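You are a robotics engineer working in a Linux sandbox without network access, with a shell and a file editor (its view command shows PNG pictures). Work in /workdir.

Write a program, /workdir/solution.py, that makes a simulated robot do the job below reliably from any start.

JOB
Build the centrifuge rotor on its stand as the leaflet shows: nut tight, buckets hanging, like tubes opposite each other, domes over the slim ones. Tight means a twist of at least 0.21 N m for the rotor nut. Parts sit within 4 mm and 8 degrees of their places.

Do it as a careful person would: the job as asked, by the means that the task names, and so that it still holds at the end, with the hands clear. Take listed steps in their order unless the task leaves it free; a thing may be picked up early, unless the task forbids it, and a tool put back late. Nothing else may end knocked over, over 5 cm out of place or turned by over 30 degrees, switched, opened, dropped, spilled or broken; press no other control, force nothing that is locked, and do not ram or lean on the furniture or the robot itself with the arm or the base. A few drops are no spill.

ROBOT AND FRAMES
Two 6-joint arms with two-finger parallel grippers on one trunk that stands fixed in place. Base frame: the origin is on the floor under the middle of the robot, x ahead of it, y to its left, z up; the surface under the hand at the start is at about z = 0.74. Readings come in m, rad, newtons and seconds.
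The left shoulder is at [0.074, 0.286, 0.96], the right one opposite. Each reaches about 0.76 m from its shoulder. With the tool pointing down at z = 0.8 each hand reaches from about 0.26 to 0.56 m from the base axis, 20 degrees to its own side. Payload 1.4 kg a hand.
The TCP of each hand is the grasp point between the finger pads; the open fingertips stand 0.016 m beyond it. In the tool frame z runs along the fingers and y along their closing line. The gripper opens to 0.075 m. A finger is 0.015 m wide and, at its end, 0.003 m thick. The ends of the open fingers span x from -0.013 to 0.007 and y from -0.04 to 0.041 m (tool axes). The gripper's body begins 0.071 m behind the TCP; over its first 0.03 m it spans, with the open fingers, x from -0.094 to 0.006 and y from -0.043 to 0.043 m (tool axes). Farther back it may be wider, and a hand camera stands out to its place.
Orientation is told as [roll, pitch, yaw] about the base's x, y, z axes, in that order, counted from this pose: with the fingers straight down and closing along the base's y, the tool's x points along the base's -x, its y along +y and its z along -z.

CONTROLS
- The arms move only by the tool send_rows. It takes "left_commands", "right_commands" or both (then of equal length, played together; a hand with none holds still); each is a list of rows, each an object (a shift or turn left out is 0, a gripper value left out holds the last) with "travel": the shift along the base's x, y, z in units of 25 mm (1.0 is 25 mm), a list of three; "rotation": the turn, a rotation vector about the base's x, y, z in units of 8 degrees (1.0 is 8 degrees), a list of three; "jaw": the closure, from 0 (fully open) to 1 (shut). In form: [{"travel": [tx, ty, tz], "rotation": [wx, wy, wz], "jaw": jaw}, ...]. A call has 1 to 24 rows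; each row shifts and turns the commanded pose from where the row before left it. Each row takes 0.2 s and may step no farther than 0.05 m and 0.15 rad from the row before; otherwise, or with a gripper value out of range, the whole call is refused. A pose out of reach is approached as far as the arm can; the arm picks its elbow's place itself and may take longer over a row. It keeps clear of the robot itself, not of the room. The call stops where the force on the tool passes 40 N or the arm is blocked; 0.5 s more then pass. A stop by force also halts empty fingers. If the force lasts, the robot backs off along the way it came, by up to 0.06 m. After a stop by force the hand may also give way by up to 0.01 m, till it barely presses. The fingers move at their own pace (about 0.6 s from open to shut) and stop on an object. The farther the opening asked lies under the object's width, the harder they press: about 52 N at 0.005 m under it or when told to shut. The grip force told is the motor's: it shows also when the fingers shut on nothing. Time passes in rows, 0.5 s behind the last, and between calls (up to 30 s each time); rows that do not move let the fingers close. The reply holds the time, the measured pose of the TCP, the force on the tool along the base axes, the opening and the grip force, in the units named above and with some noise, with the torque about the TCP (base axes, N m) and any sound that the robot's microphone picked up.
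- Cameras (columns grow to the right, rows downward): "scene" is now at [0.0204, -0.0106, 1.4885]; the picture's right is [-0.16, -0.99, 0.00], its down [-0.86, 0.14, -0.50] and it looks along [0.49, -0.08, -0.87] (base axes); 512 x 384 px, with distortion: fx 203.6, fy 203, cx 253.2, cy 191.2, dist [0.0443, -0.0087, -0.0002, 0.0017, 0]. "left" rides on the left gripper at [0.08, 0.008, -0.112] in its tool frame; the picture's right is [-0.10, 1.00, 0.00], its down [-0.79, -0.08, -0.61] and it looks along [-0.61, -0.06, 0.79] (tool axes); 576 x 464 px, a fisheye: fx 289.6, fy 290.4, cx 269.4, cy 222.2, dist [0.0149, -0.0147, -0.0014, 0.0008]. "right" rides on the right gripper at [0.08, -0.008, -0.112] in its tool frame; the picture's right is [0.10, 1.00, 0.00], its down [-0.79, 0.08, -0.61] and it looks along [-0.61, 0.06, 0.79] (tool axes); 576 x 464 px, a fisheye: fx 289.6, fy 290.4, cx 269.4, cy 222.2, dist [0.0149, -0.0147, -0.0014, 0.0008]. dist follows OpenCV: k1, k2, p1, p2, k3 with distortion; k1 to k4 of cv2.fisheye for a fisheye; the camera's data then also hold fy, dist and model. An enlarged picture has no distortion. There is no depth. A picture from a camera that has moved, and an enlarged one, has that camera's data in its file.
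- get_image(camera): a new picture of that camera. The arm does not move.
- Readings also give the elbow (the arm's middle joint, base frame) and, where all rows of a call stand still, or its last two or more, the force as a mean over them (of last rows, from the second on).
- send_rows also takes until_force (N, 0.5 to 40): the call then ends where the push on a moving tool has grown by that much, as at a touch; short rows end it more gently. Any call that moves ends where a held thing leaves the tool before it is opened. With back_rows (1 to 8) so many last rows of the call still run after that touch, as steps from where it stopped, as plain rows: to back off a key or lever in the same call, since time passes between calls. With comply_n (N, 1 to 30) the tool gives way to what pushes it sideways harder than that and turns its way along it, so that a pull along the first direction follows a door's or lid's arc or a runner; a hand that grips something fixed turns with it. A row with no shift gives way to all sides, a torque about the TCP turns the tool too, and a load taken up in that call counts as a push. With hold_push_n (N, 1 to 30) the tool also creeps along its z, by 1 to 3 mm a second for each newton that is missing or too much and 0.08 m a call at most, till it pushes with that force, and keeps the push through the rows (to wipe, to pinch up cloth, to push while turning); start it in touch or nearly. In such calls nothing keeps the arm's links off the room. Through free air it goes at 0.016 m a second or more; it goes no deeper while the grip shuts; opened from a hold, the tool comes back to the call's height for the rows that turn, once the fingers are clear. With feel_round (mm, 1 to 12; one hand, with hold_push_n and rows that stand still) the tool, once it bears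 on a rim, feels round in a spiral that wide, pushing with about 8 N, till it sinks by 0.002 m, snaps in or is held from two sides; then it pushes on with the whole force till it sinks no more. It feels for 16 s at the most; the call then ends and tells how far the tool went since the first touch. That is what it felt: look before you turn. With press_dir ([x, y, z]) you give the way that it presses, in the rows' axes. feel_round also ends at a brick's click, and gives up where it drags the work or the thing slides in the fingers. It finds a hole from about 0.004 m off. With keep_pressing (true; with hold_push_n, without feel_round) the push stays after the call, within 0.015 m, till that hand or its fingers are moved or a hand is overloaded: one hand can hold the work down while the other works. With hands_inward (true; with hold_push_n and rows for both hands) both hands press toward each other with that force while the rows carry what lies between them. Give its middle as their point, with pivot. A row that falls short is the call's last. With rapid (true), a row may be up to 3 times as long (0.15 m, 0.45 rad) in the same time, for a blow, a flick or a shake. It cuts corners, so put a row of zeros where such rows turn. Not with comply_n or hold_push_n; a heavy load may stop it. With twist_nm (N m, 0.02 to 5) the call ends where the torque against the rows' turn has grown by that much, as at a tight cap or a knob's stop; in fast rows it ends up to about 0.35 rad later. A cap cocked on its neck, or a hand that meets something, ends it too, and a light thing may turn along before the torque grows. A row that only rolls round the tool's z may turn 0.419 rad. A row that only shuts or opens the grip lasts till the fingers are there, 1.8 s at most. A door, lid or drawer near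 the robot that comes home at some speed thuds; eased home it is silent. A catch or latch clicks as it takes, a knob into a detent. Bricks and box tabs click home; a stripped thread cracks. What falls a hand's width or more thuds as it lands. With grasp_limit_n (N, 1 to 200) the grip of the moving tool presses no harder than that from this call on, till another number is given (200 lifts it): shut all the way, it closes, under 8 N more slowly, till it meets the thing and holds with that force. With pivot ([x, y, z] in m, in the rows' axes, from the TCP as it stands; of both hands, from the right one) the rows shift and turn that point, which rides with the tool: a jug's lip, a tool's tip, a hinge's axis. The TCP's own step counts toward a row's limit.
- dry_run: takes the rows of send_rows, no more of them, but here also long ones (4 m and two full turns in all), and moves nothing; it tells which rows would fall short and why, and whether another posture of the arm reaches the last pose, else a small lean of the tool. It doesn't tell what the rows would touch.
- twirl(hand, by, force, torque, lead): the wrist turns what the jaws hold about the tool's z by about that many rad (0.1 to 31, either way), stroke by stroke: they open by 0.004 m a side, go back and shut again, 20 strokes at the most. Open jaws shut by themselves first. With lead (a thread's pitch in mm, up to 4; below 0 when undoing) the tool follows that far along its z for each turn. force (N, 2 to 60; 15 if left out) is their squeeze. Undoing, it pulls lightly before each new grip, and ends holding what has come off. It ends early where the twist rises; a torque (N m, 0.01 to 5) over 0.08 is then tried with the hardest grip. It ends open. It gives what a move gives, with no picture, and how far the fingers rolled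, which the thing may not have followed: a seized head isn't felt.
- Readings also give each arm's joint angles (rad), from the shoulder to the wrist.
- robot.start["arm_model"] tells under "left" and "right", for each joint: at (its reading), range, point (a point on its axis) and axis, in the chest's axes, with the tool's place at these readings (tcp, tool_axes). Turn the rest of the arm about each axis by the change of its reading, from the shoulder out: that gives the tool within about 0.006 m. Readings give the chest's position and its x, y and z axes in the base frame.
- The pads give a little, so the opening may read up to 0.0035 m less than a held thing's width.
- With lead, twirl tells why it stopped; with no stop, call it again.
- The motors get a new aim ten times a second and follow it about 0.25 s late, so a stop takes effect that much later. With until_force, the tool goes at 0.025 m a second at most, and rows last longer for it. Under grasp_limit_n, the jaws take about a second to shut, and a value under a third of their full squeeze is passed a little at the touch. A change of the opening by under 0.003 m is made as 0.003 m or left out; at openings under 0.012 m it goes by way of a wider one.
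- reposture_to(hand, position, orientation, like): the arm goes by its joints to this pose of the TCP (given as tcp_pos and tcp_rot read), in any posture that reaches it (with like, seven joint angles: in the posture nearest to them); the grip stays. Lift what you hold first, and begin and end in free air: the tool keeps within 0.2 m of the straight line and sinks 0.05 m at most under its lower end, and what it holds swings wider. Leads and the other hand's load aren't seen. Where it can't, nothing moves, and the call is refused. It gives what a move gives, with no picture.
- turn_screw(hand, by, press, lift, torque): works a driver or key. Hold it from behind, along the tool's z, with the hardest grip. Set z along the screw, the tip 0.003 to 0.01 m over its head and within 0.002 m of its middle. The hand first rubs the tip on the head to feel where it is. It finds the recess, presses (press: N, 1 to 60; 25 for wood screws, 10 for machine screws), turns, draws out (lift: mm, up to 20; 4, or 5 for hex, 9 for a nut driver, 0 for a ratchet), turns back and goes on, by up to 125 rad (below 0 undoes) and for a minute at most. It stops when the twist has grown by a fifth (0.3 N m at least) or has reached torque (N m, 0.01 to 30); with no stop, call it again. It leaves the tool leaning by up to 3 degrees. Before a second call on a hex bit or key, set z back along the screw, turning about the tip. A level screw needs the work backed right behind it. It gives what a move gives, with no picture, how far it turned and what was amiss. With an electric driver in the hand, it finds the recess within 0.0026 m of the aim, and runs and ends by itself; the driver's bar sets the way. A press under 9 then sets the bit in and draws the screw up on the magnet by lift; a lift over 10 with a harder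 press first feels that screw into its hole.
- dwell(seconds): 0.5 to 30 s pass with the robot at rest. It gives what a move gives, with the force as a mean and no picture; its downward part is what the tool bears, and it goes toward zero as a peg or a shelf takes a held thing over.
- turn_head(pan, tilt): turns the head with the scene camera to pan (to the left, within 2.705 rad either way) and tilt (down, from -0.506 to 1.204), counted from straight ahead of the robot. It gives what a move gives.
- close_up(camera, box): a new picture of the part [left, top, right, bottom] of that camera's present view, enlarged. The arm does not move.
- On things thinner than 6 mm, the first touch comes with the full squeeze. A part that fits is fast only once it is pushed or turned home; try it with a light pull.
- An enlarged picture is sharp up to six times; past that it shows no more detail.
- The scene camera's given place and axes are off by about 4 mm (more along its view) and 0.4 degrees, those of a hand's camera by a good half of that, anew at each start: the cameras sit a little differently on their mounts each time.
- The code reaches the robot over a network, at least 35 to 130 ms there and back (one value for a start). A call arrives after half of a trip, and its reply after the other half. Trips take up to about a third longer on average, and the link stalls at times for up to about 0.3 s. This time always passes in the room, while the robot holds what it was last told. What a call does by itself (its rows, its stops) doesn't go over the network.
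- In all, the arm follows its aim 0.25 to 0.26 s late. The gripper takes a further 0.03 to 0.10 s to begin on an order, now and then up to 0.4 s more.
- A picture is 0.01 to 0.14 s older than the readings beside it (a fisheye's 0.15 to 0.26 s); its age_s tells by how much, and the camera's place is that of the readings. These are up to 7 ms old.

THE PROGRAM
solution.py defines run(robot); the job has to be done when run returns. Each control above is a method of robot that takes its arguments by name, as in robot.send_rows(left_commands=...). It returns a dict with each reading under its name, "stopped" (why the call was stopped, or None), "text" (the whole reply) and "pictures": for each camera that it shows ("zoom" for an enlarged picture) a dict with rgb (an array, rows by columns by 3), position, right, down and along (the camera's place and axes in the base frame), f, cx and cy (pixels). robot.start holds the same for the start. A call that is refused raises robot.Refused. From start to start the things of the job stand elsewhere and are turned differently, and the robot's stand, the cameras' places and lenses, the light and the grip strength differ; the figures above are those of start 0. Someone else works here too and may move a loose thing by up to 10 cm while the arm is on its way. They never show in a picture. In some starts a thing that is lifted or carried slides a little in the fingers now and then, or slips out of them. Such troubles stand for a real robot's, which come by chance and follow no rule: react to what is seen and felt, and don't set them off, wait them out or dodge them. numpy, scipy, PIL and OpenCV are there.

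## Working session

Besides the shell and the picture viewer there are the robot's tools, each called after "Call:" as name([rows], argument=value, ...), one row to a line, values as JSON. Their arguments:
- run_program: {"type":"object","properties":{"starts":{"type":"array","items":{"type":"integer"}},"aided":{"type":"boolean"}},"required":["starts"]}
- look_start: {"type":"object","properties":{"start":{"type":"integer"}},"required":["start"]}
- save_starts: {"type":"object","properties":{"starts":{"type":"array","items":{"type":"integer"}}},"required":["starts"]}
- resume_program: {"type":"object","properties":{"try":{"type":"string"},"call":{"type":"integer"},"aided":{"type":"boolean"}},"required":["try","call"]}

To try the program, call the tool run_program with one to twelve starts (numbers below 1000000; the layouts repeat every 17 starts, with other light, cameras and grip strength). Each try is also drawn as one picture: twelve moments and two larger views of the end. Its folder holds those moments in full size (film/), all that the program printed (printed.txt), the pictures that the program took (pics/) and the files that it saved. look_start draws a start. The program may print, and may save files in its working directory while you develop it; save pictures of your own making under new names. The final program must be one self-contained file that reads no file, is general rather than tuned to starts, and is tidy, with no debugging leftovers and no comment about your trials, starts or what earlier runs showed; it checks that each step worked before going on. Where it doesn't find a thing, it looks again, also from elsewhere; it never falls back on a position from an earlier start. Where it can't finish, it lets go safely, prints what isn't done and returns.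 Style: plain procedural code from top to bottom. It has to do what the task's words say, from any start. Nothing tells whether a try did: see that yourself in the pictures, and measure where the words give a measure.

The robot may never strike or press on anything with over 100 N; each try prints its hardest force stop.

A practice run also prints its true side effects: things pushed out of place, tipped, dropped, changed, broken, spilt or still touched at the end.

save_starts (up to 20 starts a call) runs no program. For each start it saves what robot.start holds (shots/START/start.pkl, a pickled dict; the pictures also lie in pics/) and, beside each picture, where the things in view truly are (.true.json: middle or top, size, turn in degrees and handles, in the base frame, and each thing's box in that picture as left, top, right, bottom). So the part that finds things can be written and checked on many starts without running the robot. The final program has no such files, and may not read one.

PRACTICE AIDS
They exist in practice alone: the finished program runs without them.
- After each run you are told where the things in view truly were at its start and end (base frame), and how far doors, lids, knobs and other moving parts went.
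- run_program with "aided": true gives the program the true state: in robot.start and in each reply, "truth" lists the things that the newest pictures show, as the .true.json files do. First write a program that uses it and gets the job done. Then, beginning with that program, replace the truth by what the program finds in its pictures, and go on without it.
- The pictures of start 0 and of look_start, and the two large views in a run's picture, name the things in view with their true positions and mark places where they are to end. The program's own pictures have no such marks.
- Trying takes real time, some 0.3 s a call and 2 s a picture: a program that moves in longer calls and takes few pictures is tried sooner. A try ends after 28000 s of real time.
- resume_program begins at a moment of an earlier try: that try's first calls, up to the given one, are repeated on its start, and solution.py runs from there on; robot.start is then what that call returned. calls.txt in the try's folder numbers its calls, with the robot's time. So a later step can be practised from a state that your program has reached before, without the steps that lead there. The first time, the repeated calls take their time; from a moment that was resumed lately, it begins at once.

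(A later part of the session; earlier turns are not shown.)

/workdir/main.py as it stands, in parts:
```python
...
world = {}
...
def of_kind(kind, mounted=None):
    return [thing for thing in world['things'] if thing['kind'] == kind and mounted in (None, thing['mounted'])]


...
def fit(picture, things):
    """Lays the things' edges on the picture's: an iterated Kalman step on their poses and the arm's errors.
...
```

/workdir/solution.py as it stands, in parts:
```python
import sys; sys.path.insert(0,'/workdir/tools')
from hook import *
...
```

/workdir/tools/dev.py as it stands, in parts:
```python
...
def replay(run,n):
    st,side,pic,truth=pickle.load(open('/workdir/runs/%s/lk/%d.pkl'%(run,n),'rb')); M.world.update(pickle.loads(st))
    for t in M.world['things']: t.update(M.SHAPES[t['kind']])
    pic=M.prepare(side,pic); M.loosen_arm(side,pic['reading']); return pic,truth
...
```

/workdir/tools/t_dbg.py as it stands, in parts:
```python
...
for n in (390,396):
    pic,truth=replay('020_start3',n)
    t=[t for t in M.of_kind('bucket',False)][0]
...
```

```bash
cd /workdir; echo "import resource; print('rss',resource.getrusage(0).ru_maxrss/1024)" >> tools/t_plan.py; python tools/t_plan.py 2>&1 | grep '^[1346] \|^14 \|rss\|Error'; python - <<'EOF'
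import sys; sys.path.insert(0,'/workdir/tools')
from dev import *
for n in (390,396):
    pic,truth=replay('020_start3',n)
    t=M.of_kind('bucket',False)[0]; M.fit(pic,M.world['things']); print(t['match'],[round(x['match'],2) for x in M.of_kind('bucket') if x['match']])
EOF
```

```text
1 4s *bl1.4/24 [ 410. -407.] yo1.3/36 nu-0.0/24 [r24 130] bu1.1/52 bu1.2/56 bu1.3/32 bu1.4/28 bl1.3/36 ye1.4/28 ye1.4/24 bl1.4/24 wi1.3/44 sl1.3/40 sl1.3/40 wi1.3/32 do1.4/28 do1.4/24
3 4s *bl1.4/24 [ 379. -375.] yo1.3/32 nu0.6/16 [r24 130] bu0.8/48 bu1.3/36 bu1.3/32 bu1.3/24 bl1.3/40 ye1.3/32 ye1.4/24 bl1.4/24 wi1.3/44 sl1.3/36 sl1.3/32 wi1.4/24 do1.3/32 do1.4/24
4 5s yo1.3/36 nu0.4/32 [r24 130] bu1.2/44 bu1.0/52 bu1.3/40 bu1.3/36 ye1.3/32 bl1.3/36 ye1.4/24 bl1.4/24 wi1.3/40 sl1.3/36 sl1.4/28 wi1.4/24 do1.3/32 do1.4/24
6 5s *bl1.4/24 [ 369. -375.] yo1.3/36 nu0.8/24 [r32 130] bu1.0/52 bu1.3/40 bu1.3/36 bu1.4/24 bl1.3/44 ye1.3/40 ye1.4/28 bl1.4/24 wi1.2/48 sl1.3/44 sl1.3/36 wi1.4/28 do1.3/40 do1.4/24
14 5s *bl1.4/24 [ 463. -218.] *ye1.4/24 [ 492. -420.] yo1.3/32 nu1.0/20 [r24 130] bu1.2/48 bu1.2/52 bu1.4/28 bu1.4/24 bl1.3/44 ye1.3/36 ye1.4/28 bl1.4/24 wi1.2/48 sl1.3/40 sl1.3/32 wi1.4/24 do1.3/32 do1.4/24
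rss 145.55078125
0.4930232558139535 [np.float64(0.71), np.float64(0.49), np.float64(0.49), np.float64(0.64)]
0.5674418604651162 [np.float64(0.74), np.float64(0.55), np.float64(0.68), np.float64(0.57)]
```

Call:
run_program(starts=[4,5,6,7,8,9,10,11,12,13,14,15], aided=true)

```text
start 4: the program ran to its end; ended at 570 s after 307 calls; force stops 0; side effects: ro bucket1 is still touched; picture: runs/021_start4/film.png
truly, at the start (base frame, m): rotor stand middle [0.474, -0.09, 0.804], turned -118.0 degrees; rotor yoke middle [0.393, 0.125, 0.755], turned -98.0 degrees; rotor bucket middle [0.538, 0.305, 0.784], turned -95.0 degrees; blue tube adapter middle [0.328, -0.132, 0.787], turned -77.0 degrees; wide spin tube middle [0.543, -0.28, 0.803], turned -91.0 degrees; rotor bucket middle [0.66, 0.231, 0.784], turned -60.0 degrees; yellow tube adapter middle [0.453, -0.401, 0.787], turned -91.0 degrees; slim spin tube middle [0.542, -0.338, 0.803], turned -91.0 degrees; aerosol dome middle [0.306, -0.25, 0.77], turned -79.0 degrees; rotor bucket middle [0.577, 0.14, 0.784], turned -86.0 degrees; blue tube adapter middle [0.34, -0.511, 0.787], turned -82.0 degrees; wide spin tube middle [0.54, -0.396, 0.803], turned -91.0 degrees; rotor bucket middle [0.566, 0.04, 0.784], turned -85.0 degrees; yellow tube adapter middle [0.446, -0.324, 0.787], turned -84.0 degrees; slim spin tube middle [0.539, -0.454, 0.803], turned -91.0 degrees; aerosol dome middle [0.304, -0.344, 0.77], turned -79.0 degrees
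truly, at the end (base frame, m): rotor stand middle [0.474, -0.09, 0.804], turned -118.0 degrees; rotor yoke middle [0.474, -0.09, 0.84], turned -118.0 degrees; rotor bucket middle [0.538, 0.305, 0.784], turned -95.0 degrees; blue tube adapter middle [0.328, -0.132, 0.787], turned -77.0 degrees; wide spin tube middle [0.543, -0.28, 0.803], turned -91.0 degrees; rotor bucket middle [0.542, -0.128, 0.823], turned -21.0 degrees; yellow tube adapter middle [0.453, -0.401, 0.787], turned -91.0 degrees; slim spin tube middle [0.542, -0.338, 0.803], turned -91.0 degrees; aerosol dome middle [0.306, -0.25, 0.77], turned -79.0 degrees; rotor bucket middle [0.577, 0.14, 0.784], turned -86.0 degrees; blue tube adapter middle [0.34, -0.511, 0.787], turned -82.0 degrees; wide spin tube middle [0.54, -0.396, 0.803], turned -91.0 degrees; rotor bucket middle [0.566, 0.04, 0.784], turned -85.0 degrees; yellow tube adapter middle [0.446, -0.324, 0.787], turned -84.0 degrees; slim spin tube middle [0.539, -0.454, 0.803], turned -91.0 degrees; aerosol dome middle [0.304, -0.344, 0.77], turned -79.0 degrees
The nut is tightened with 0.44 N m.
FAIL hang_buckets Unfinished('the bucket does not go into its place')

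start 5: the program ran to its end; ended at 1332 s after 816 calls; force stops 0; side effects: none; picture: runs/021_start5/film.png
truly, at the start (base frame, m): rotor stand middle [0.469, -0.065, 0.804], turned -117.0 degrees; rotor yoke middle [0.387, 0.174, 0.755], turned -86.0 degrees; rotor bucket middle [0.56, 0.385, 0.784], turned -127.0 degrees; blue tube adapter middle [0.427, -0.201, 0.787], turned -84.0 degrees; wide spin tube middle [0.546, -0.235, 0.803], turned -84.0 degrees; rotor bucket middle [0.663, 0.272, 0.784], turned -82.0 degrees; yellow tube adapter middle [0.438, -0.352, 0.787], turned -115.0 degrees; slim spin tube middle [0.552, -0.293, 0.803], turned -84.0 degrees; aerosol dome middle [0.335, -0.127, 0.77], turned -69.0 degrees; rotor bucket middle [0.541, 0.184, 0.784], turned -88.0 degrees; blue tube adapter middle [0.451, -0.453, 0.787], turned -80.0 degrees; wide spin tube middle [0.558, -0.35, 0.803], turned -84.0 degrees; rotor bucket middle [0.551, 0.107, 0.784], turned -99.0 degrees; yellow tube adapter middle [0.444, -0.275, 0.787], turned -84.0 degrees; slim spin tube middle [0.563, -0.408, 0.803], turned -84.0 degrees; aerosol dome middle [0.308, -0.265, 0.77], turned -58.0 degrees
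truly, at the end (base frame, m): rotor stand middle [0.469, -0.065, 0.804], turned -117.0 degrees; rotor yoke middle [0.468, -0.065, 0.84], turned -117.0 degrees; rotor bucket middle [0.535, -0.099, 0.814], turned 153.0 degrees; blue tube adapter middle [0.436, -0.132, 0.822], turned -115.0 degrees; wide spin tube middle [0.436, -0.132, 0.84], turned -64.0 degrees; rotor bucket middle [0.435, -0.133, 0.814], turned -116.0 degrees; yellow tube adapter middle [0.401, -0.032, 0.822], turned -68.0 degrees; slim spin tube middle [0.402, -0.032, 0.84], turned -47.0 degrees; aerosol dome middle [0.535, -0.098, 0.879], turned -80.0 degrees; rotor bucket middle [0.401, -0.032, 0.814], turned 154.0 degrees; blue tube adapter middle [0.502, 0.002, 0.822], turned -17.0 degrees; wide spin tube middle [0.503, 0.002, 0.84], turned -44.0 degrees; rotor bucket middle [0.502, 0.002, 0.814], turned -117.0 degrees; yellow tube adapter middle [0.535, -0.099, 0.822], turned -70.0 degrees; slim spin tube middle [0.536, -0.099, 0.84], turned -50.0 degrees; aerosol dome middle [0.4, -0.032, 0.879], turned -61.0 degrees
The nut is tightened with 0.63 N m.
DONE

start 6: the program ran to its end; ended at 1194 s after 710 calls; force stops 0; side effects: none; picture: runs/021_start6/film.png
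truly, at the start (base frame, m): rotor stand middle [0.502, -0.03, 0.804], turned -117.0 degrees; rotor yoke middle [0.362, 0.18, 0.755], turned -88.0 degrees; rotor bucket middle [0.636, 0.356, 0.784], turned -119.0 degrees; blue tube adapter middle [0.453, -0.163, 0.787], turned -67.0 degrees; wide spin tube middle [0.566, -0.221, 0.803], turned -85.0 degrees; rotor bucket middle [0.498, 0.331, 0.784], turned -117.0 degrees; yellow tube adapter middle [0.484, -0.351, 0.787], turned -97.0 degrees; slim spin tube middle [0.571, -0.278, 0.803], turned -85.0 degrees; aerosol dome middle [0.334, -0.129, 0.77], turned -102.0 degrees; rotor bucket middle [0.57, 0.231, 0.784], turned -96.0 degrees; blue tube adapter middle [0.407, -0.469, 0.787], turned -106.0 degrees; wide spin tube middle [0.576, -0.336, 0.803], turned -85.0 degrees; rotor bucket middle [0.55, 0.152, 0.784], turned -100.0 degrees; yellow tube adapter middle [0.432, -0.287, 0.787], turned -95.0 degrees; slim spin tube middle [0.581, -0.394, 0.803], turned -85.0 degrees; aerosol dome middle [0.331, -0.282, 0.77], turned -116.0 degrees
truly, at the end (base frame, m): rotor stand middle [0.502, -0.03, 0.804], turned -118.0 degrees; rotor yoke middle [0.502, -0.03, 0.84], turned -118.0 degrees; rotor bucket middle [0.569, -0.065, 0.814], turned 152.0 degrees; blue tube adapter middle [0.539, 0.037, 0.822], turned -77.0 degrees; wide spin tube middle [0.466, -0.096, 0.84], turned -65.0 degrees; rotor bucket middle [0.436, 0.006, 0.814], turned 153.0 degrees; yellow tube adapter middle [0.569, -0.065, 0.822], turned -61.0 degrees; slim spin tube middle [0.437, 0.007, 0.84], turned -44.0 degrees; aerosol dome middle [0.569, -0.065, 0.879], turned -107.0 degrees; rotor bucket middle [0.467, -0.096, 0.814], turned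 -117.0 degrees; blue tube adapter middle [0.467, -0.096, 0.822], turned -51.0 degrees; wide spin tube middle [0.54, 0.036, 0.84], turned -45.0 degrees; rotor bucket middle [0.538, 0.037, 0.814], turned -118.0 degrees; yellow tube adapter middle [0.437, 0.007, 0.822], turned -56.0 degrees; slim spin tube middle [0.569, -0.065, 0.84], turned -45.0 degrees; aerosol dome middle [0.437, 0.006, 0.879], turned -86.0 degrees
The nut is tightened with 0.48 N m.
DONE

start 7: the program ran to its end; ended at 588 s after 302 calls; force stops 0; side effects: ro bucket3 is still touched; picture: runs/021_start7/film.png
truly, at the start (base frame, m): rotor stand middle [0.494, -0.083, 0.804], turned -93.0 degrees; rotor yoke middle [0.384, 0.178, 0.755], turned -107.0 degrees; rotor bucket middle [0.51, 0.345, 0.784], turned -108.0 degrees; blue tube adapter middle [0.458, -0.235, 0.787], turned -85.0 degrees; wide spin tube middle [0.609, -0.21, 0.803], turned -90.0 degrees; rotor bucket middle [0.636, 0.277, 0.784], turned -75.0 degrees; yellow tube adapter middle [0.427, -0.352, 0.787], turned -108.0 degrees; slim spin tube middle [0.608, -0.268, 0.803], turned -90.0 degrees; aerosol dome middle [0.341, -0.208, 0.77], turned -88.0 degrees; rotor bucket middle [0.585, 0.2, 0.784], turned -90.0 degrees; blue tube adapter middle [0.558, -0.46, 0.787], turned -78.0 degrees; wide spin tube middle [0.608, -0.326, 0.803], turned -90.0 degrees; rotor bucket middle [0.595, 0.085, 0.784], turned -85.0 degrees; yellow tube adapter middle [0.332, -0.14, 0.787], turned -85.0 degrees; slim spin tube middle [0.608, -0.384, 0.803], turned -90.0 degrees; aerosol dome middle [0.323, -0.309, 0.77], turned -115.0 degrees
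truly, at the end (base frame, m): rotor stand middle [0.494, -0.083, 0.804], turned -93.0 degrees; rotor yoke middle [0.494, -0.083, 0.84], turned -93.0 degrees; rotor bucket middle [0.51, 0.345, 0.784], turned -108.0 degrees; blue tube adapter middle [0.458, -0.235, 0.787], turned -85.0 degrees; wide spin tube middle [0.609, -0.21, 0.803], turned -90.0 degrees; rotor bucket middle [0.636, 0.277, 0.784], turned -75.0 degrees; yellow tube adapter middle [0.427, -0.352, 0.787], turned -108.0 degrees; slim spin tube middle [0.608, -0.268, 0.803], turned -90.0 degrees; aerosol dome middle [0.341, -0.208, 0.77], turned -88.0 degrees; rotor bucket middle [0.585, 0.2, 0.784], turned -90.0 degrees; blue tube adapter middle [0.558, -0.46, 0.787], turned -78.0 degrees; wide spin tube middle [0.608, -0.326, 0.803], turned -90.0 degrees; rotor bucket middle [0.492, -0.158, 0.82], turned -87.0 degrees; yellow tube adapter middle [0.332, -0.14, 0.787], turned -85.0 degrees; slim spin tube middle [0.608, -0.384, 0.803], turned -90.0 degrees; aerosol dome middle [0.323, -0.309, 0.77], turned -115.0 degrees
The nut is tightened with 0.63 N m.
FAIL hang_buckets Unfinished('the bucket does not go into its place')

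start 8: the program ran to its end; ended at 626 s after 341 calls; force stops 0; side effects: ro bucket1 is still touched; picture: runs/021_start8/film.png
truly, at the start (base frame, m): rotor stand middle [0.5, -0.079, 0.804], turned -53.0 degrees; rotor yoke middle [0.41, 0.178, 0.755], turned -98.0 degrees; rotor bucket middle [0.487, 0.359, 0.784], turned -73.0 degrees; blue tube adapter middle [0.45, -0.207, 0.787], turned -93.0 degrees; wide spin tube middle [0.614, -0.248, 0.803], turned -103.0 degrees; rotor bucket middle [0.578, 0.28, 0.784], turned -88.0 degrees; yellow tube adapter middle [0.466, -0.355, 0.787], turned -73.0 degrees; slim spin tube middle [0.601, -0.304, 0.803], turned -103.0 degrees; aerosol dome middle [0.308, -0.204, 0.77], turned -104.0 degrees; rotor bucket middle [0.573, 0.184, 0.784], turned -79.0 degrees; blue tube adapter middle [0.47, -0.453, 0.787], turned -58.0 degrees; wide spin tube middle [0.588, -0.361, 0.803], turned -103.0 degrees; rotor bucket middle [0.577, 0.067, 0.784], turned -97.0 degrees; yellow tube adapter middle [0.475, -0.284, 0.787], turned -107.0 degrees; slim spin tube middle [0.575, -0.417, 0.803], turned -103.0 degrees; aerosol dome middle [0.338, -0.313, 0.77], turned -79.0 degrees
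truly, at the end (base frame, m): rotor stand middle [0.5, -0.079, 0.804], turned -54.0 degrees; rotor yoke middle [0.5, -0.079, 0.84], turned -143.0 degrees; rotor bucket middle [0.487, 0.359, 0.784], turned -73.0 degrees; blue tube adapter middle [0.45, -0.207, 0.787], turned -93.0 degrees; wide spin tube middle [0.614, -0.248, 0.803], turned -103.0 degrees; rotor bucket middle [0.548, -0.139, 0.822], turned -59.0 degrees; yellow tube adapter middle [0.466, -0.355, 0.787], turned -73.0 degrees; slim spin tube middle [0.601, -0.304, 0.803], turned -103.0 degrees; aerosol dome middle [0.308, -0.204, 0.77], turned -104.0 degrees; rotor bucket middle [0.573, 0.184, 0.784], turned -79.0 degrees; blue tube adapter middle [0.47, -0.453, 0.787], turned -58.0 degrees; wide spin tube middle [0.588, -0.361, 0.803], turned -103.0 degrees; rotor bucket middle [0.561, -0.034, 0.814], turned -144.0 degrees; yellow tube adapter middle [0.475, -0.284, 0.787], turned -107.0 degrees; slim spin tube middle [0.575, -0.417, 0.803], turned -103.0 degrees; aerosol dome middle [0.338, -0.313, 0.77], turned -79.0 degrees
The nut is tightened with 0.50 N m.
FAIL hang_buckets Unfinished('the bucket does not go into its place')

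start 9: the program ran to its end; ended at 1156 s after 723 calls; force stops 0; side effects: none; picture: runs/021_start9/film.png
truly, at the start (base frame, m): rotor stand middle [0.495, -0.053, 0.804], turned -69.0 degrees; rotor yoke middle [0.403, 0.177, 0.755], turned -91.0 degrees; rotor bucket middle [0.52, 0.343, 0.784], turned -89.0 degrees; blue tube adapter middle [0.447, -0.188, 0.787], turned -81.0 degrees; wide spin tube middle [0.614, -0.246, 0.803], turned -103.0 degrees; rotor bucket middle [0.635, 0.28, 0.784], turned -118.0 degrees; yellow tube adapter middle [0.476, -0.362, 0.787], turned -74.0 degrees; slim spin tube middle [0.601, -0.302, 0.803], turned -103.0 degrees; aerosol dome middle [0.358, -0.133, 0.77], turned -97.0 degrees; rotor bucket middle [0.573, 0.189, 0.784], turned -100.0 degrees; blue tube adapter middle [0.405, -0.467, 0.787], turned -95.0 degrees; wide spin tube middle [0.588, -0.359, 0.803], turned -103.0 degrees; rotor bucket middle [0.601, 0.105, 0.784], turned -80.0 degrees; yellow tube adapter middle [0.469, -0.278, 0.787], turned -107.0 degrees; slim spin tube middle [0.574, -0.415, 0.803], turned -103.0 degrees; aerosol dome middle [0.366, -0.218, 0.77], turned -71.0 degrees
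truly, at the end (base frame, m): rotor stand middle [0.495, -0.053, 0.804], turned -69.0 degrees; rotor yoke middle [0.495, -0.053, 0.84], turned -69.0 degrees; rotor bucket middle [0.468, 0.018, 0.814], turned -68.0 degrees; blue tube adapter middle [0.566, -0.026, 0.822], turned -68.0 degrees; wide spin tube middle [0.567, -0.026, 0.84], turned -78.0 degrees; rotor bucket middle [0.565, -0.026, 0.814], turned -159.0 degrees; yellow tube adapter middle [0.468, 0.018, 0.822], turned -29.0 degrees; slim spin tube middle [0.468, 0.018, 0.84], turned -63.0 degrees; aerosol dome middle [0.468, 0.019, 0.879], turned -92.0 degrees; rotor bucket middle [0.425, -0.079, 0.814], turned -160.0 degrees; blue tube adapter middle [0.424, -0.079, 0.822], turned -44.0 degrees; wide spin tube middle [0.424, -0.079, 0.84], turned -66.0 degrees; rotor bucket middle [0.522, -0.122, 0.814], turned -68.0 degrees; yellow tube adapter middle [0.522, -0.122, 0.822], turned -87.0 degrees; slim spin tube middle [0.521, -0.122, 0.84], turned -69.0 degrees; aerosol dome middle [0.523, -0.123, 0.879], turned -66.0 degrees
The nut is tightened with 0.52 N m.
DONE

start 10: the program ran to its end; ended at 611 s after 334 calls; force stops 0; side effects: ro bucket0 is still touched; picture: runs/021_start10/film.png
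truly, at the start (base frame, m): rotor stand middle [0.495, -0.032, 0.804], turned -73.0 degrees; rotor yoke middle [0.397, 0.158, 0.755], turned -89.0 degrees; rotor bucket middle [0.659, 0.373, 0.784], turned -106.0 degrees; blue tube adapter middle [0.374, -0.122, 0.787], turned -53.0 degrees; wide spin tube middle [0.601, -0.268, 0.803], turned -89.0 degrees; rotor bucket middle [0.474, 0.321, 0.784], turned -86.0 degrees; yellow tube adapter middle [0.451, -0.352, 0.787], turned -72.0 degrees; slim spin tube middle [0.602, -0.326, 0.803], turned -89.0 degrees; aerosol dome middle [0.447, -0.234, 0.77], turned -81.0 degrees; rotor bucket middle [0.577, 0.225, 0.784], turned -97.0 degrees; blue tube adapter middle [0.422, -0.454, 0.787], turned -67.0 degrees; wide spin tube middle [0.604, -0.384, 0.803], turned -89.0 degrees; rotor bucket middle [0.563, 0.135, 0.784], turned -101.0 degrees; yellow tube adapter middle [0.522, -0.191, 0.787], turned -70.0 degrees; slim spin tube middle [0.605, -0.442, 0.803], turned -89.0 degrees; aerosol dome middle [0.328, -0.203, 0.77], turned -84.0 degrees
truly, at the end (base frame, m): rotor stand middle [0.495, -0.032, 0.804], turned -73.0 degrees; rotor yoke middle [0.495, -0.032, 0.84], turned -73.0 degrees; rotor bucket middle [0.569, -0.012, 0.821], turned -156.0 degrees; blue tube adapter middle [0.374, -0.122, 0.787], turned -53.0 degrees; wide spin tube middle [0.601, -0.268, 0.803], turned -89.0 degrees; rotor bucket middle [0.474, 0.321, 0.784], turned -86.0 degrees; yellow tube adapter middle [0.451, -0.352, 0.787], turned -72.0 degrees; slim spin tube middle [0.602, -0.326, 0.803], turned -89.0 degrees; aerosol dome middle [0.447, -0.234, 0.77], turned -81.0 degrees; rotor bucket middle [0.577, 0.225, 0.784], turned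 -97.0 degrees; blue tube adapter middle [0.422, -0.454, 0.787], turned -67.0 degrees; wide spin tube middle [0.604, -0.384, 0.803], turned -89.0 degrees; rotor bucket middle [0.563, 0.135, 0.784], turned -101.0 degrees; yellow tube adapter middle [0.522, -0.191, 0.787], turned -70.0 degrees; slim spin tube middle [0.605, -0.442, 0.803], turned -89.0 degrees; aerosol dome middle [0.328, -0.203, 0.77], turned -84.0 degrees
The nut is tightened with 0.46 N m.
FAIL hang_buckets Unfinished('the bucket does not go into its place')

start 11: the program ran to its end; ended at 1290 s after 812 calls; force stops 0; side effects: none; picture: runs/021_start11/film.png
truly, at the start (base frame, m): rotor stand middle [0.473, -0.025, 0.804], turned -79.0 degrees; rotor yoke middle [0.41, 0.209, 0.755], turned -99.0 degrees; rotor bucket middle [0.612, 0.366, 0.784], turned -114.0 degrees; blue tube adapter middle [0.445, -0.21, 0.787], turned -107.0 degrees; wide spin tube middle [0.58, -0.252, 0.803], turned -107.0 degrees; rotor bucket middle [0.599, 0.261, 0.784], turned -92.0 degrees; yellow tube adapter middle [0.433, -0.345, 0.787], turned -89.0 degrees; slim spin tube middle [0.563, -0.308, 0.803], turned -107.0 degrees; aerosol dome middle [0.299, -0.196, 0.77], turned -97.0 degrees; rotor bucket middle [0.579, 0.184, 0.784], turned -82.0 degrees; blue tube adapter middle [0.329, -0.457, 0.787], turned -57.0 degrees; wide spin tube middle [0.547, -0.363, 0.803], turned -107.0 degrees; rotor bucket middle [0.572, 0.088, 0.784], turned -90.0 degrees; yellow tube adapter middle [0.52, -0.169, 0.787], turned -65.0 degrees; slim spin tube middle [0.53, -0.419, 0.803], turned -107.0 degrees; aerosol dome middle [0.324, -0.284, 0.77], turned -92.0 degrees
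truly, at the end (base frame, m): rotor stand middle [0.473, -0.025, 0.804], turned -79.0 degrees; rotor yoke middle [0.473, -0.025, 0.84], turned -79.0 degrees; rotor bucket middle [0.546, -0.011, 0.814], turned -169.0 degrees; blue tube adapter middle [0.545, -0.011, 0.822], turned -94.0 degrees; wide spin tube middle [0.545, -0.011, 0.84], turned -71.0 degrees; rotor bucket middle [0.399, -0.039, 0.814], turned -169.0 degrees; yellow tube adapter middle [0.488, -0.098, 0.822], turned -57.0 degrees; slim spin tube middle [0.46, 0.048, 0.84], turned -66.0 degrees; aerosol dome middle [0.487, -0.098, 0.879], turned -117.0 degrees; rotor bucket middle [0.459, 0.048, 0.814], turned -80.0 degrees; blue tube adapter middle [0.4, -0.039, 0.822], turned 7.0 degrees; wide spin tube middle [0.401, -0.039, 0.84], turned -62.0 degrees; rotor bucket middle [0.488, -0.098, 0.814], turned -79.0 degrees; yellow tube adapter middle [0.46, 0.048, 0.822], turned -95.0 degrees; slim spin tube middle [0.488, -0.098, 0.84], turned -68.0 degrees; aerosol dome middle [0.459, 0.048, 0.879], turned -83.0 degrees
The nut is tightened with 0.39 N m.
DONE

start 12: the program ran to its end; ended at 1241 s after 742 calls; force stops 0; side effects: none; picture: runs/021_start12/film.png
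truly, at the start (base frame, m): rotor stand middle [0.492, -0.063, 0.804], turned -77.0 degrees; rotor yoke middle [0.356, 0.212, 0.755], turned -85.0 degrees; rotor bucket middle [0.613, 0.348, 0.784], turned -68.0 degrees; blue tube adapter middle [0.343, -0.118, 0.787], turned -115.0 degrees; wide spin tube middle [0.553, -0.248, 0.803], turned -87.0 degrees; rotor bucket middle [0.543, 0.261, 0.784], turned -86.0 degrees; yellow tube adapter middle [0.456, -0.366, 0.787], turned -104.0 degrees; slim spin tube middle [0.557, -0.306, 0.803], turned -87.0 degrees; aerosol dome middle [0.458, -0.221, 0.77], turned -70.0 degrees; rotor bucket middle [0.557, 0.184, 0.784], turned -91.0 degrees; blue tube adapter middle [0.4, -0.443, 0.787], turned -91.0 degrees; wide spin tube middle [0.56, -0.364, 0.803], turned -87.0 degrees; rotor bucket middle [0.537, 0.101, 0.784], turned -112.0 degrees; yellow tube adapter middle [0.434, -0.299, 0.787], turned -91.0 degrees; slim spin tube middle [0.564, -0.422, 0.803], turned -87.0 degrees; aerosol dome middle [0.297, -0.285, 0.77], turned -93.0 degrees
truly, at the end (base frame, m): rotor stand middle [0.492, -0.063, 0.804], turned -77.0 degrees; rotor yoke middle [0.492, -0.063, 0.84], turned -77.0 degrees; rotor bucket middle [0.509, -0.136, 0.814], turned -77.0 degrees; blue tube adapter middle [0.42, -0.08, 0.822], turned -120.0 degrees; wide spin tube middle [0.42, -0.08, 0.84], turned -62.0 degrees; rotor bucket middle [0.476, 0.011, 0.814], turned -77.0 degrees; yellow tube adapter middle [0.476, 0.011, 0.822], turned -45.0 degrees; slim spin tube middle [0.509, -0.136, 0.84], turned -58.0 degrees; aerosol dome middle [0.476, 0.011, 0.879], turned -37.0 degrees; rotor bucket middle [0.419, -0.081, 0.814], turned -167.0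 degrees; blue tube adapter middle [0.567, -0.046, 0.822], turned -45.0 degrees; wide spin tube middle [0.567, -0.046, 0.84], turned -51.0 degrees; rotor bucket middle [0.566, -0.046, 0.814], turned -167.0 degrees; yellow tube adapter middle [0.51, -0.136, 0.822], turned -74.0 degrees; slim spin tube middle [0.477, 0.011, 0.84], turned -38.0 degrees; aerosol dome middle [0.509, -0.136, 0.879], turned -113.0 degrees
The nut is tightened with 0.49 N m.
DONE

start 13: the program ran to its end; ended at 1076 s after 671 calls; force stops 0; side effects: none; picture: runs/021_start13/film.png
truly, at the start (base frame, m): rotor stand middle [0.508, -0.065, 0.804], turned -124.0 degrees; rotor yoke middle [0.378, 0.166, 0.755], turned -89.0 degrees; rotor bucket middle [0.589, 0.337, 0.784], turned -85.0 degrees; blue tube adapter middle [0.424, -0.192, 0.787], turned -103.0 degrees; wide spin tube middle [0.591, -0.221, 0.803], turned -94.0 degrees; rotor bucket middle [0.585, 0.261, 0.784], turned -93.0 degrees; yellow tube adapter middle [0.465, -0.351, 0.787], turned -100.0 degrees; slim spin tube middle [0.587, -0.279, 0.803], turned -94.0 degrees; aerosol dome middle [0.329, -0.153, 0.77], turned -94.0 degrees; rotor bucket middle [0.535, 0.177, 0.784], turned -82.0 degrees; blue tube adapter middle [0.449, -0.475, 0.787], turned -68.0 degrees; wide spin tube middle [0.583, -0.337, 0.803], turned -94.0 degrees; rotor bucket middle [0.537, 0.077, 0.784], turned -98.0 degrees; yellow tube adapter middle [0.496, -0.285, 0.787], turned -88.0 degrees; slim spin tube middle [0.58, -0.395, 0.803], turned -94.0 degrees; aerosol dome middle [0.346, -0.285, 0.77], turned -129.0 degrees
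truly, at the end (base frame, m): rotor stand middle [0.508, -0.065, 0.804], turned -124.0 degrees; rotor yoke middle [0.508, -0.065, 0.84], turned -123.0 degrees; rotor bucket middle [0.468, -0.128, 0.814], turned -123.0 degrees; blue tube adapter middle [0.468, -0.128, 0.822], turned -93.0 degrees; wide spin tube middle [0.55, -0.002, 0.84], turned -74.0 degrees; rotor bucket middle [0.446, -0.024, 0.814], turned -33.0 degrees; yellow tube adapter middle [0.446, -0.024, 0.822], turned -61.0 degrees; slim spin tube middle [0.447, -0.023, 0.84], turned -64.0 degrees; aerosol dome middle [0.571, -0.108, 0.879], turned -110.0 degrees; rotor bucket middle [0.571, -0.107, 0.814], turned -33.0 degrees; blue tube adapter middle [0.549, -0.002, 0.822], turned -13.0 degrees; wide spin tube middle [0.469, -0.127, 0.84], turned -59.0 degrees; rotor bucket middle [0.549, -0.003, 0.814], turned -124.0 degrees; yellow tube adapter middle [0.571, -0.107, 0.822], turned -74.0 degrees; slim spin tube middle [0.572, -0.107, 0.84], turned -63.0 degrees; aerosol dome middle [0.446, -0.024, 0.879], turned -95.0 degrees
The nut is tightened with 0.47 N m.
DONE

start 14: the program ran to its end; ended at 1299 s after 813 calls; force stops 0; side effects: none; picture: runs/021_start14/film.png
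truly, at the start (base frame, m): rotor stand middle [0.49, -0.045, 0.804], turned -76.0 degrees; rotor yoke middle [0.391, 0.175, 0.755], turned -90.0 degrees; rotor bucket middle [0.488, 0.386, 0.784], turned -63.0 degrees; blue tube adapter middle [0.46, -0.167, 0.787], turned -101.0 degrees; wide spin tube middle [0.536, -0.286, 0.803], turned -67.0 degrees; rotor bucket middle [0.542, 0.291, 0.784], turned -96.0 degrees; yellow tube adapter middle [0.437, -0.349, 0.787], turned -90.0 degrees; slim spin tube middle [0.559, -0.34, 0.803], turned -67.0 degrees; aerosol dome middle [0.319, -0.153, 0.77], turned -54.0 degrees; rotor bucket middle [0.589, 0.177, 0.784], turned -81.0 degrees; blue tube adapter middle [0.401, -0.448, 0.787], turned -94.0 degrees; wide spin tube middle [0.582, -0.393, 0.803], turned -67.0 degrees; rotor bucket middle [0.559, 0.085, 0.784], turned -68.0 degrees; yellow tube adapter middle [0.56, -0.16, 0.787], turned -77.0 degrees; slim spin tube middle [0.605, -0.446, 0.803], turned -67.0 degrees; aerosol dome middle [0.396, -0.268, 0.77], turned -105.0 degrees
truly, at the end (base frame, m): rotor stand middle [0.49, -0.045, 0.804], turned -76.0 degrees; rotor yoke middle [0.49, -0.045, 0.84], turned -77.0 degrees; rotor bucket middle [0.472, 0.028, 0.814], turned -78.0 degrees; blue tube adapter middle [0.418, -0.062, 0.822], turned -100.0 degrees; wide spin tube middle [0.418, -0.061, 0.84], turned -17.0 degrees; rotor bucket middle [0.417, -0.062, 0.814], turned -167.0 degrees; yellow tube adapter middle [0.506, -0.118, 0.822], turned -60.0 degrees; slim spin tube middle [0.507, -0.117, 0.84], turned -41.0 degrees; aerosol dome middle [0.506, -0.118, 0.879], turned -64.0 degrees; rotor bucket middle [0.563, -0.028, 0.814], turned -167.0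 degrees; blue tube adapter middle [0.563, -0.029, 0.822], turned -40.0 degrees; wide spin tube middle [0.564, -0.028, 0.84], turned -47.0 degrees; rotor bucket middle [0.506, -0.118, 0.814], turned -77.0 degrees; yellow tube adapter middle [0.472, 0.028, 0.822], turned -56.0 degrees; slim spin tube middle [0.471, 0.028, 0.84], turned -13.0 degrees; aerosol dome middle [0.471, 0.028, 0.879], turned -69.0 degrees
The nut is tightened with 0.53 N m.
DONE

start 15: the program ran to its end; ended at 1185 s after 712 calls; force stops 0; side effects: ro dome1 is still touched; picture: runs/021_start15/film.png
truly, at the start (base frame, m): rotor stand middle [0.506, -0.093, 0.804], turned -110.0 degrees; rotor yoke middle [0.395, 0.176, 0.755], turned -85.0 degrees; rotor bucket middle [0.676, 0.278, 0.784], turned -59.0 degrees; blue tube adapter middle [0.337, -0.156, 0.787], turned -88.0 degrees; wide spin tube middle [0.553, -0.258, 0.803], turned -83.0 degrees; rotor bucket middle [0.556, 0.232, 0.784], turned -66.0 degrees; yellow tube adapter middle [0.474, -0.395, 0.787], turned -86.0 degrees; slim spin tube middle [0.56, -0.316, 0.803], turned -83.0 degrees; aerosol dome middle [0.309, -0.24, 0.77], turned -116.0 degrees; rotor bucket middle [0.56, 0.124, 0.784], turned -94.0 degrees; blue tube adapter middle [0.546, -0.501, 0.787], turned -87.0 degrees; wide spin tube middle [0.567, -0.373, 0.803], turned -83.0 degrees; rotor bucket middle [0.587, 0.041, 0.784], turned -109.0 degrees; yellow tube adapter middle [0.46, -0.323, 0.787], turned -108.0 degrees; slim spin tube middle [0.574, -0.431, 0.803], turned -83.0 degrees; aerosol dome middle [0.34, -0.349, 0.77], turned -81.0 degrees
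truly, at the end (base frame, m): rotor stand middle [0.506, -0.093, 0.804], turned -110.0 degrees; rotor yoke middle [0.506, -0.093, 0.84], turned -110.0 degrees; rotor bucket middle [0.53, -0.023, 0.814], turned -110.0 degrees; blue tube adapter middle [0.435, -0.066, 0.822], turned -83.0 degrees; wide spin tube middle [0.434, -0.066, 0.84], turned -58.0 degrees; rotor bucket middle [0.577, -0.119, 0.814], turned -20.0 degrees; yellow tube adapter middle [0.531, -0.022, 0.822], turned -44.0 degrees; aerosol dome middle [0.309, -0.24, 0.77], turned -116.0 degrees; rotor bucket middle [0.435, -0.067, 0.814], turned 160.0 degrees; blue tube adapter middle [0.578, -0.119, 0.822], turned -42.0 degrees; wide spin tube middle [0.578, -0.12, 0.84], turned -62.0 degrees; rotor bucket middle [0.481, -0.163, 0.814], turned -110.0 degrees; yellow tube adapter middle [0.482, -0.163, 0.822], turned -84.0 degrees; slim spin tube middle [0.531, -0.022, 0.84], turned -39.0 degrees; aerosol dome middle [0.531, -0.023, 0.884], turned -37.0 degrees; rotor nut middle [0.506, -0.093, 0.864], turned 42.0 degrees
The nut is tightened with 0.50 N m.
FAIL put_on_domes Unfinished('the dome does not go into its place')
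```

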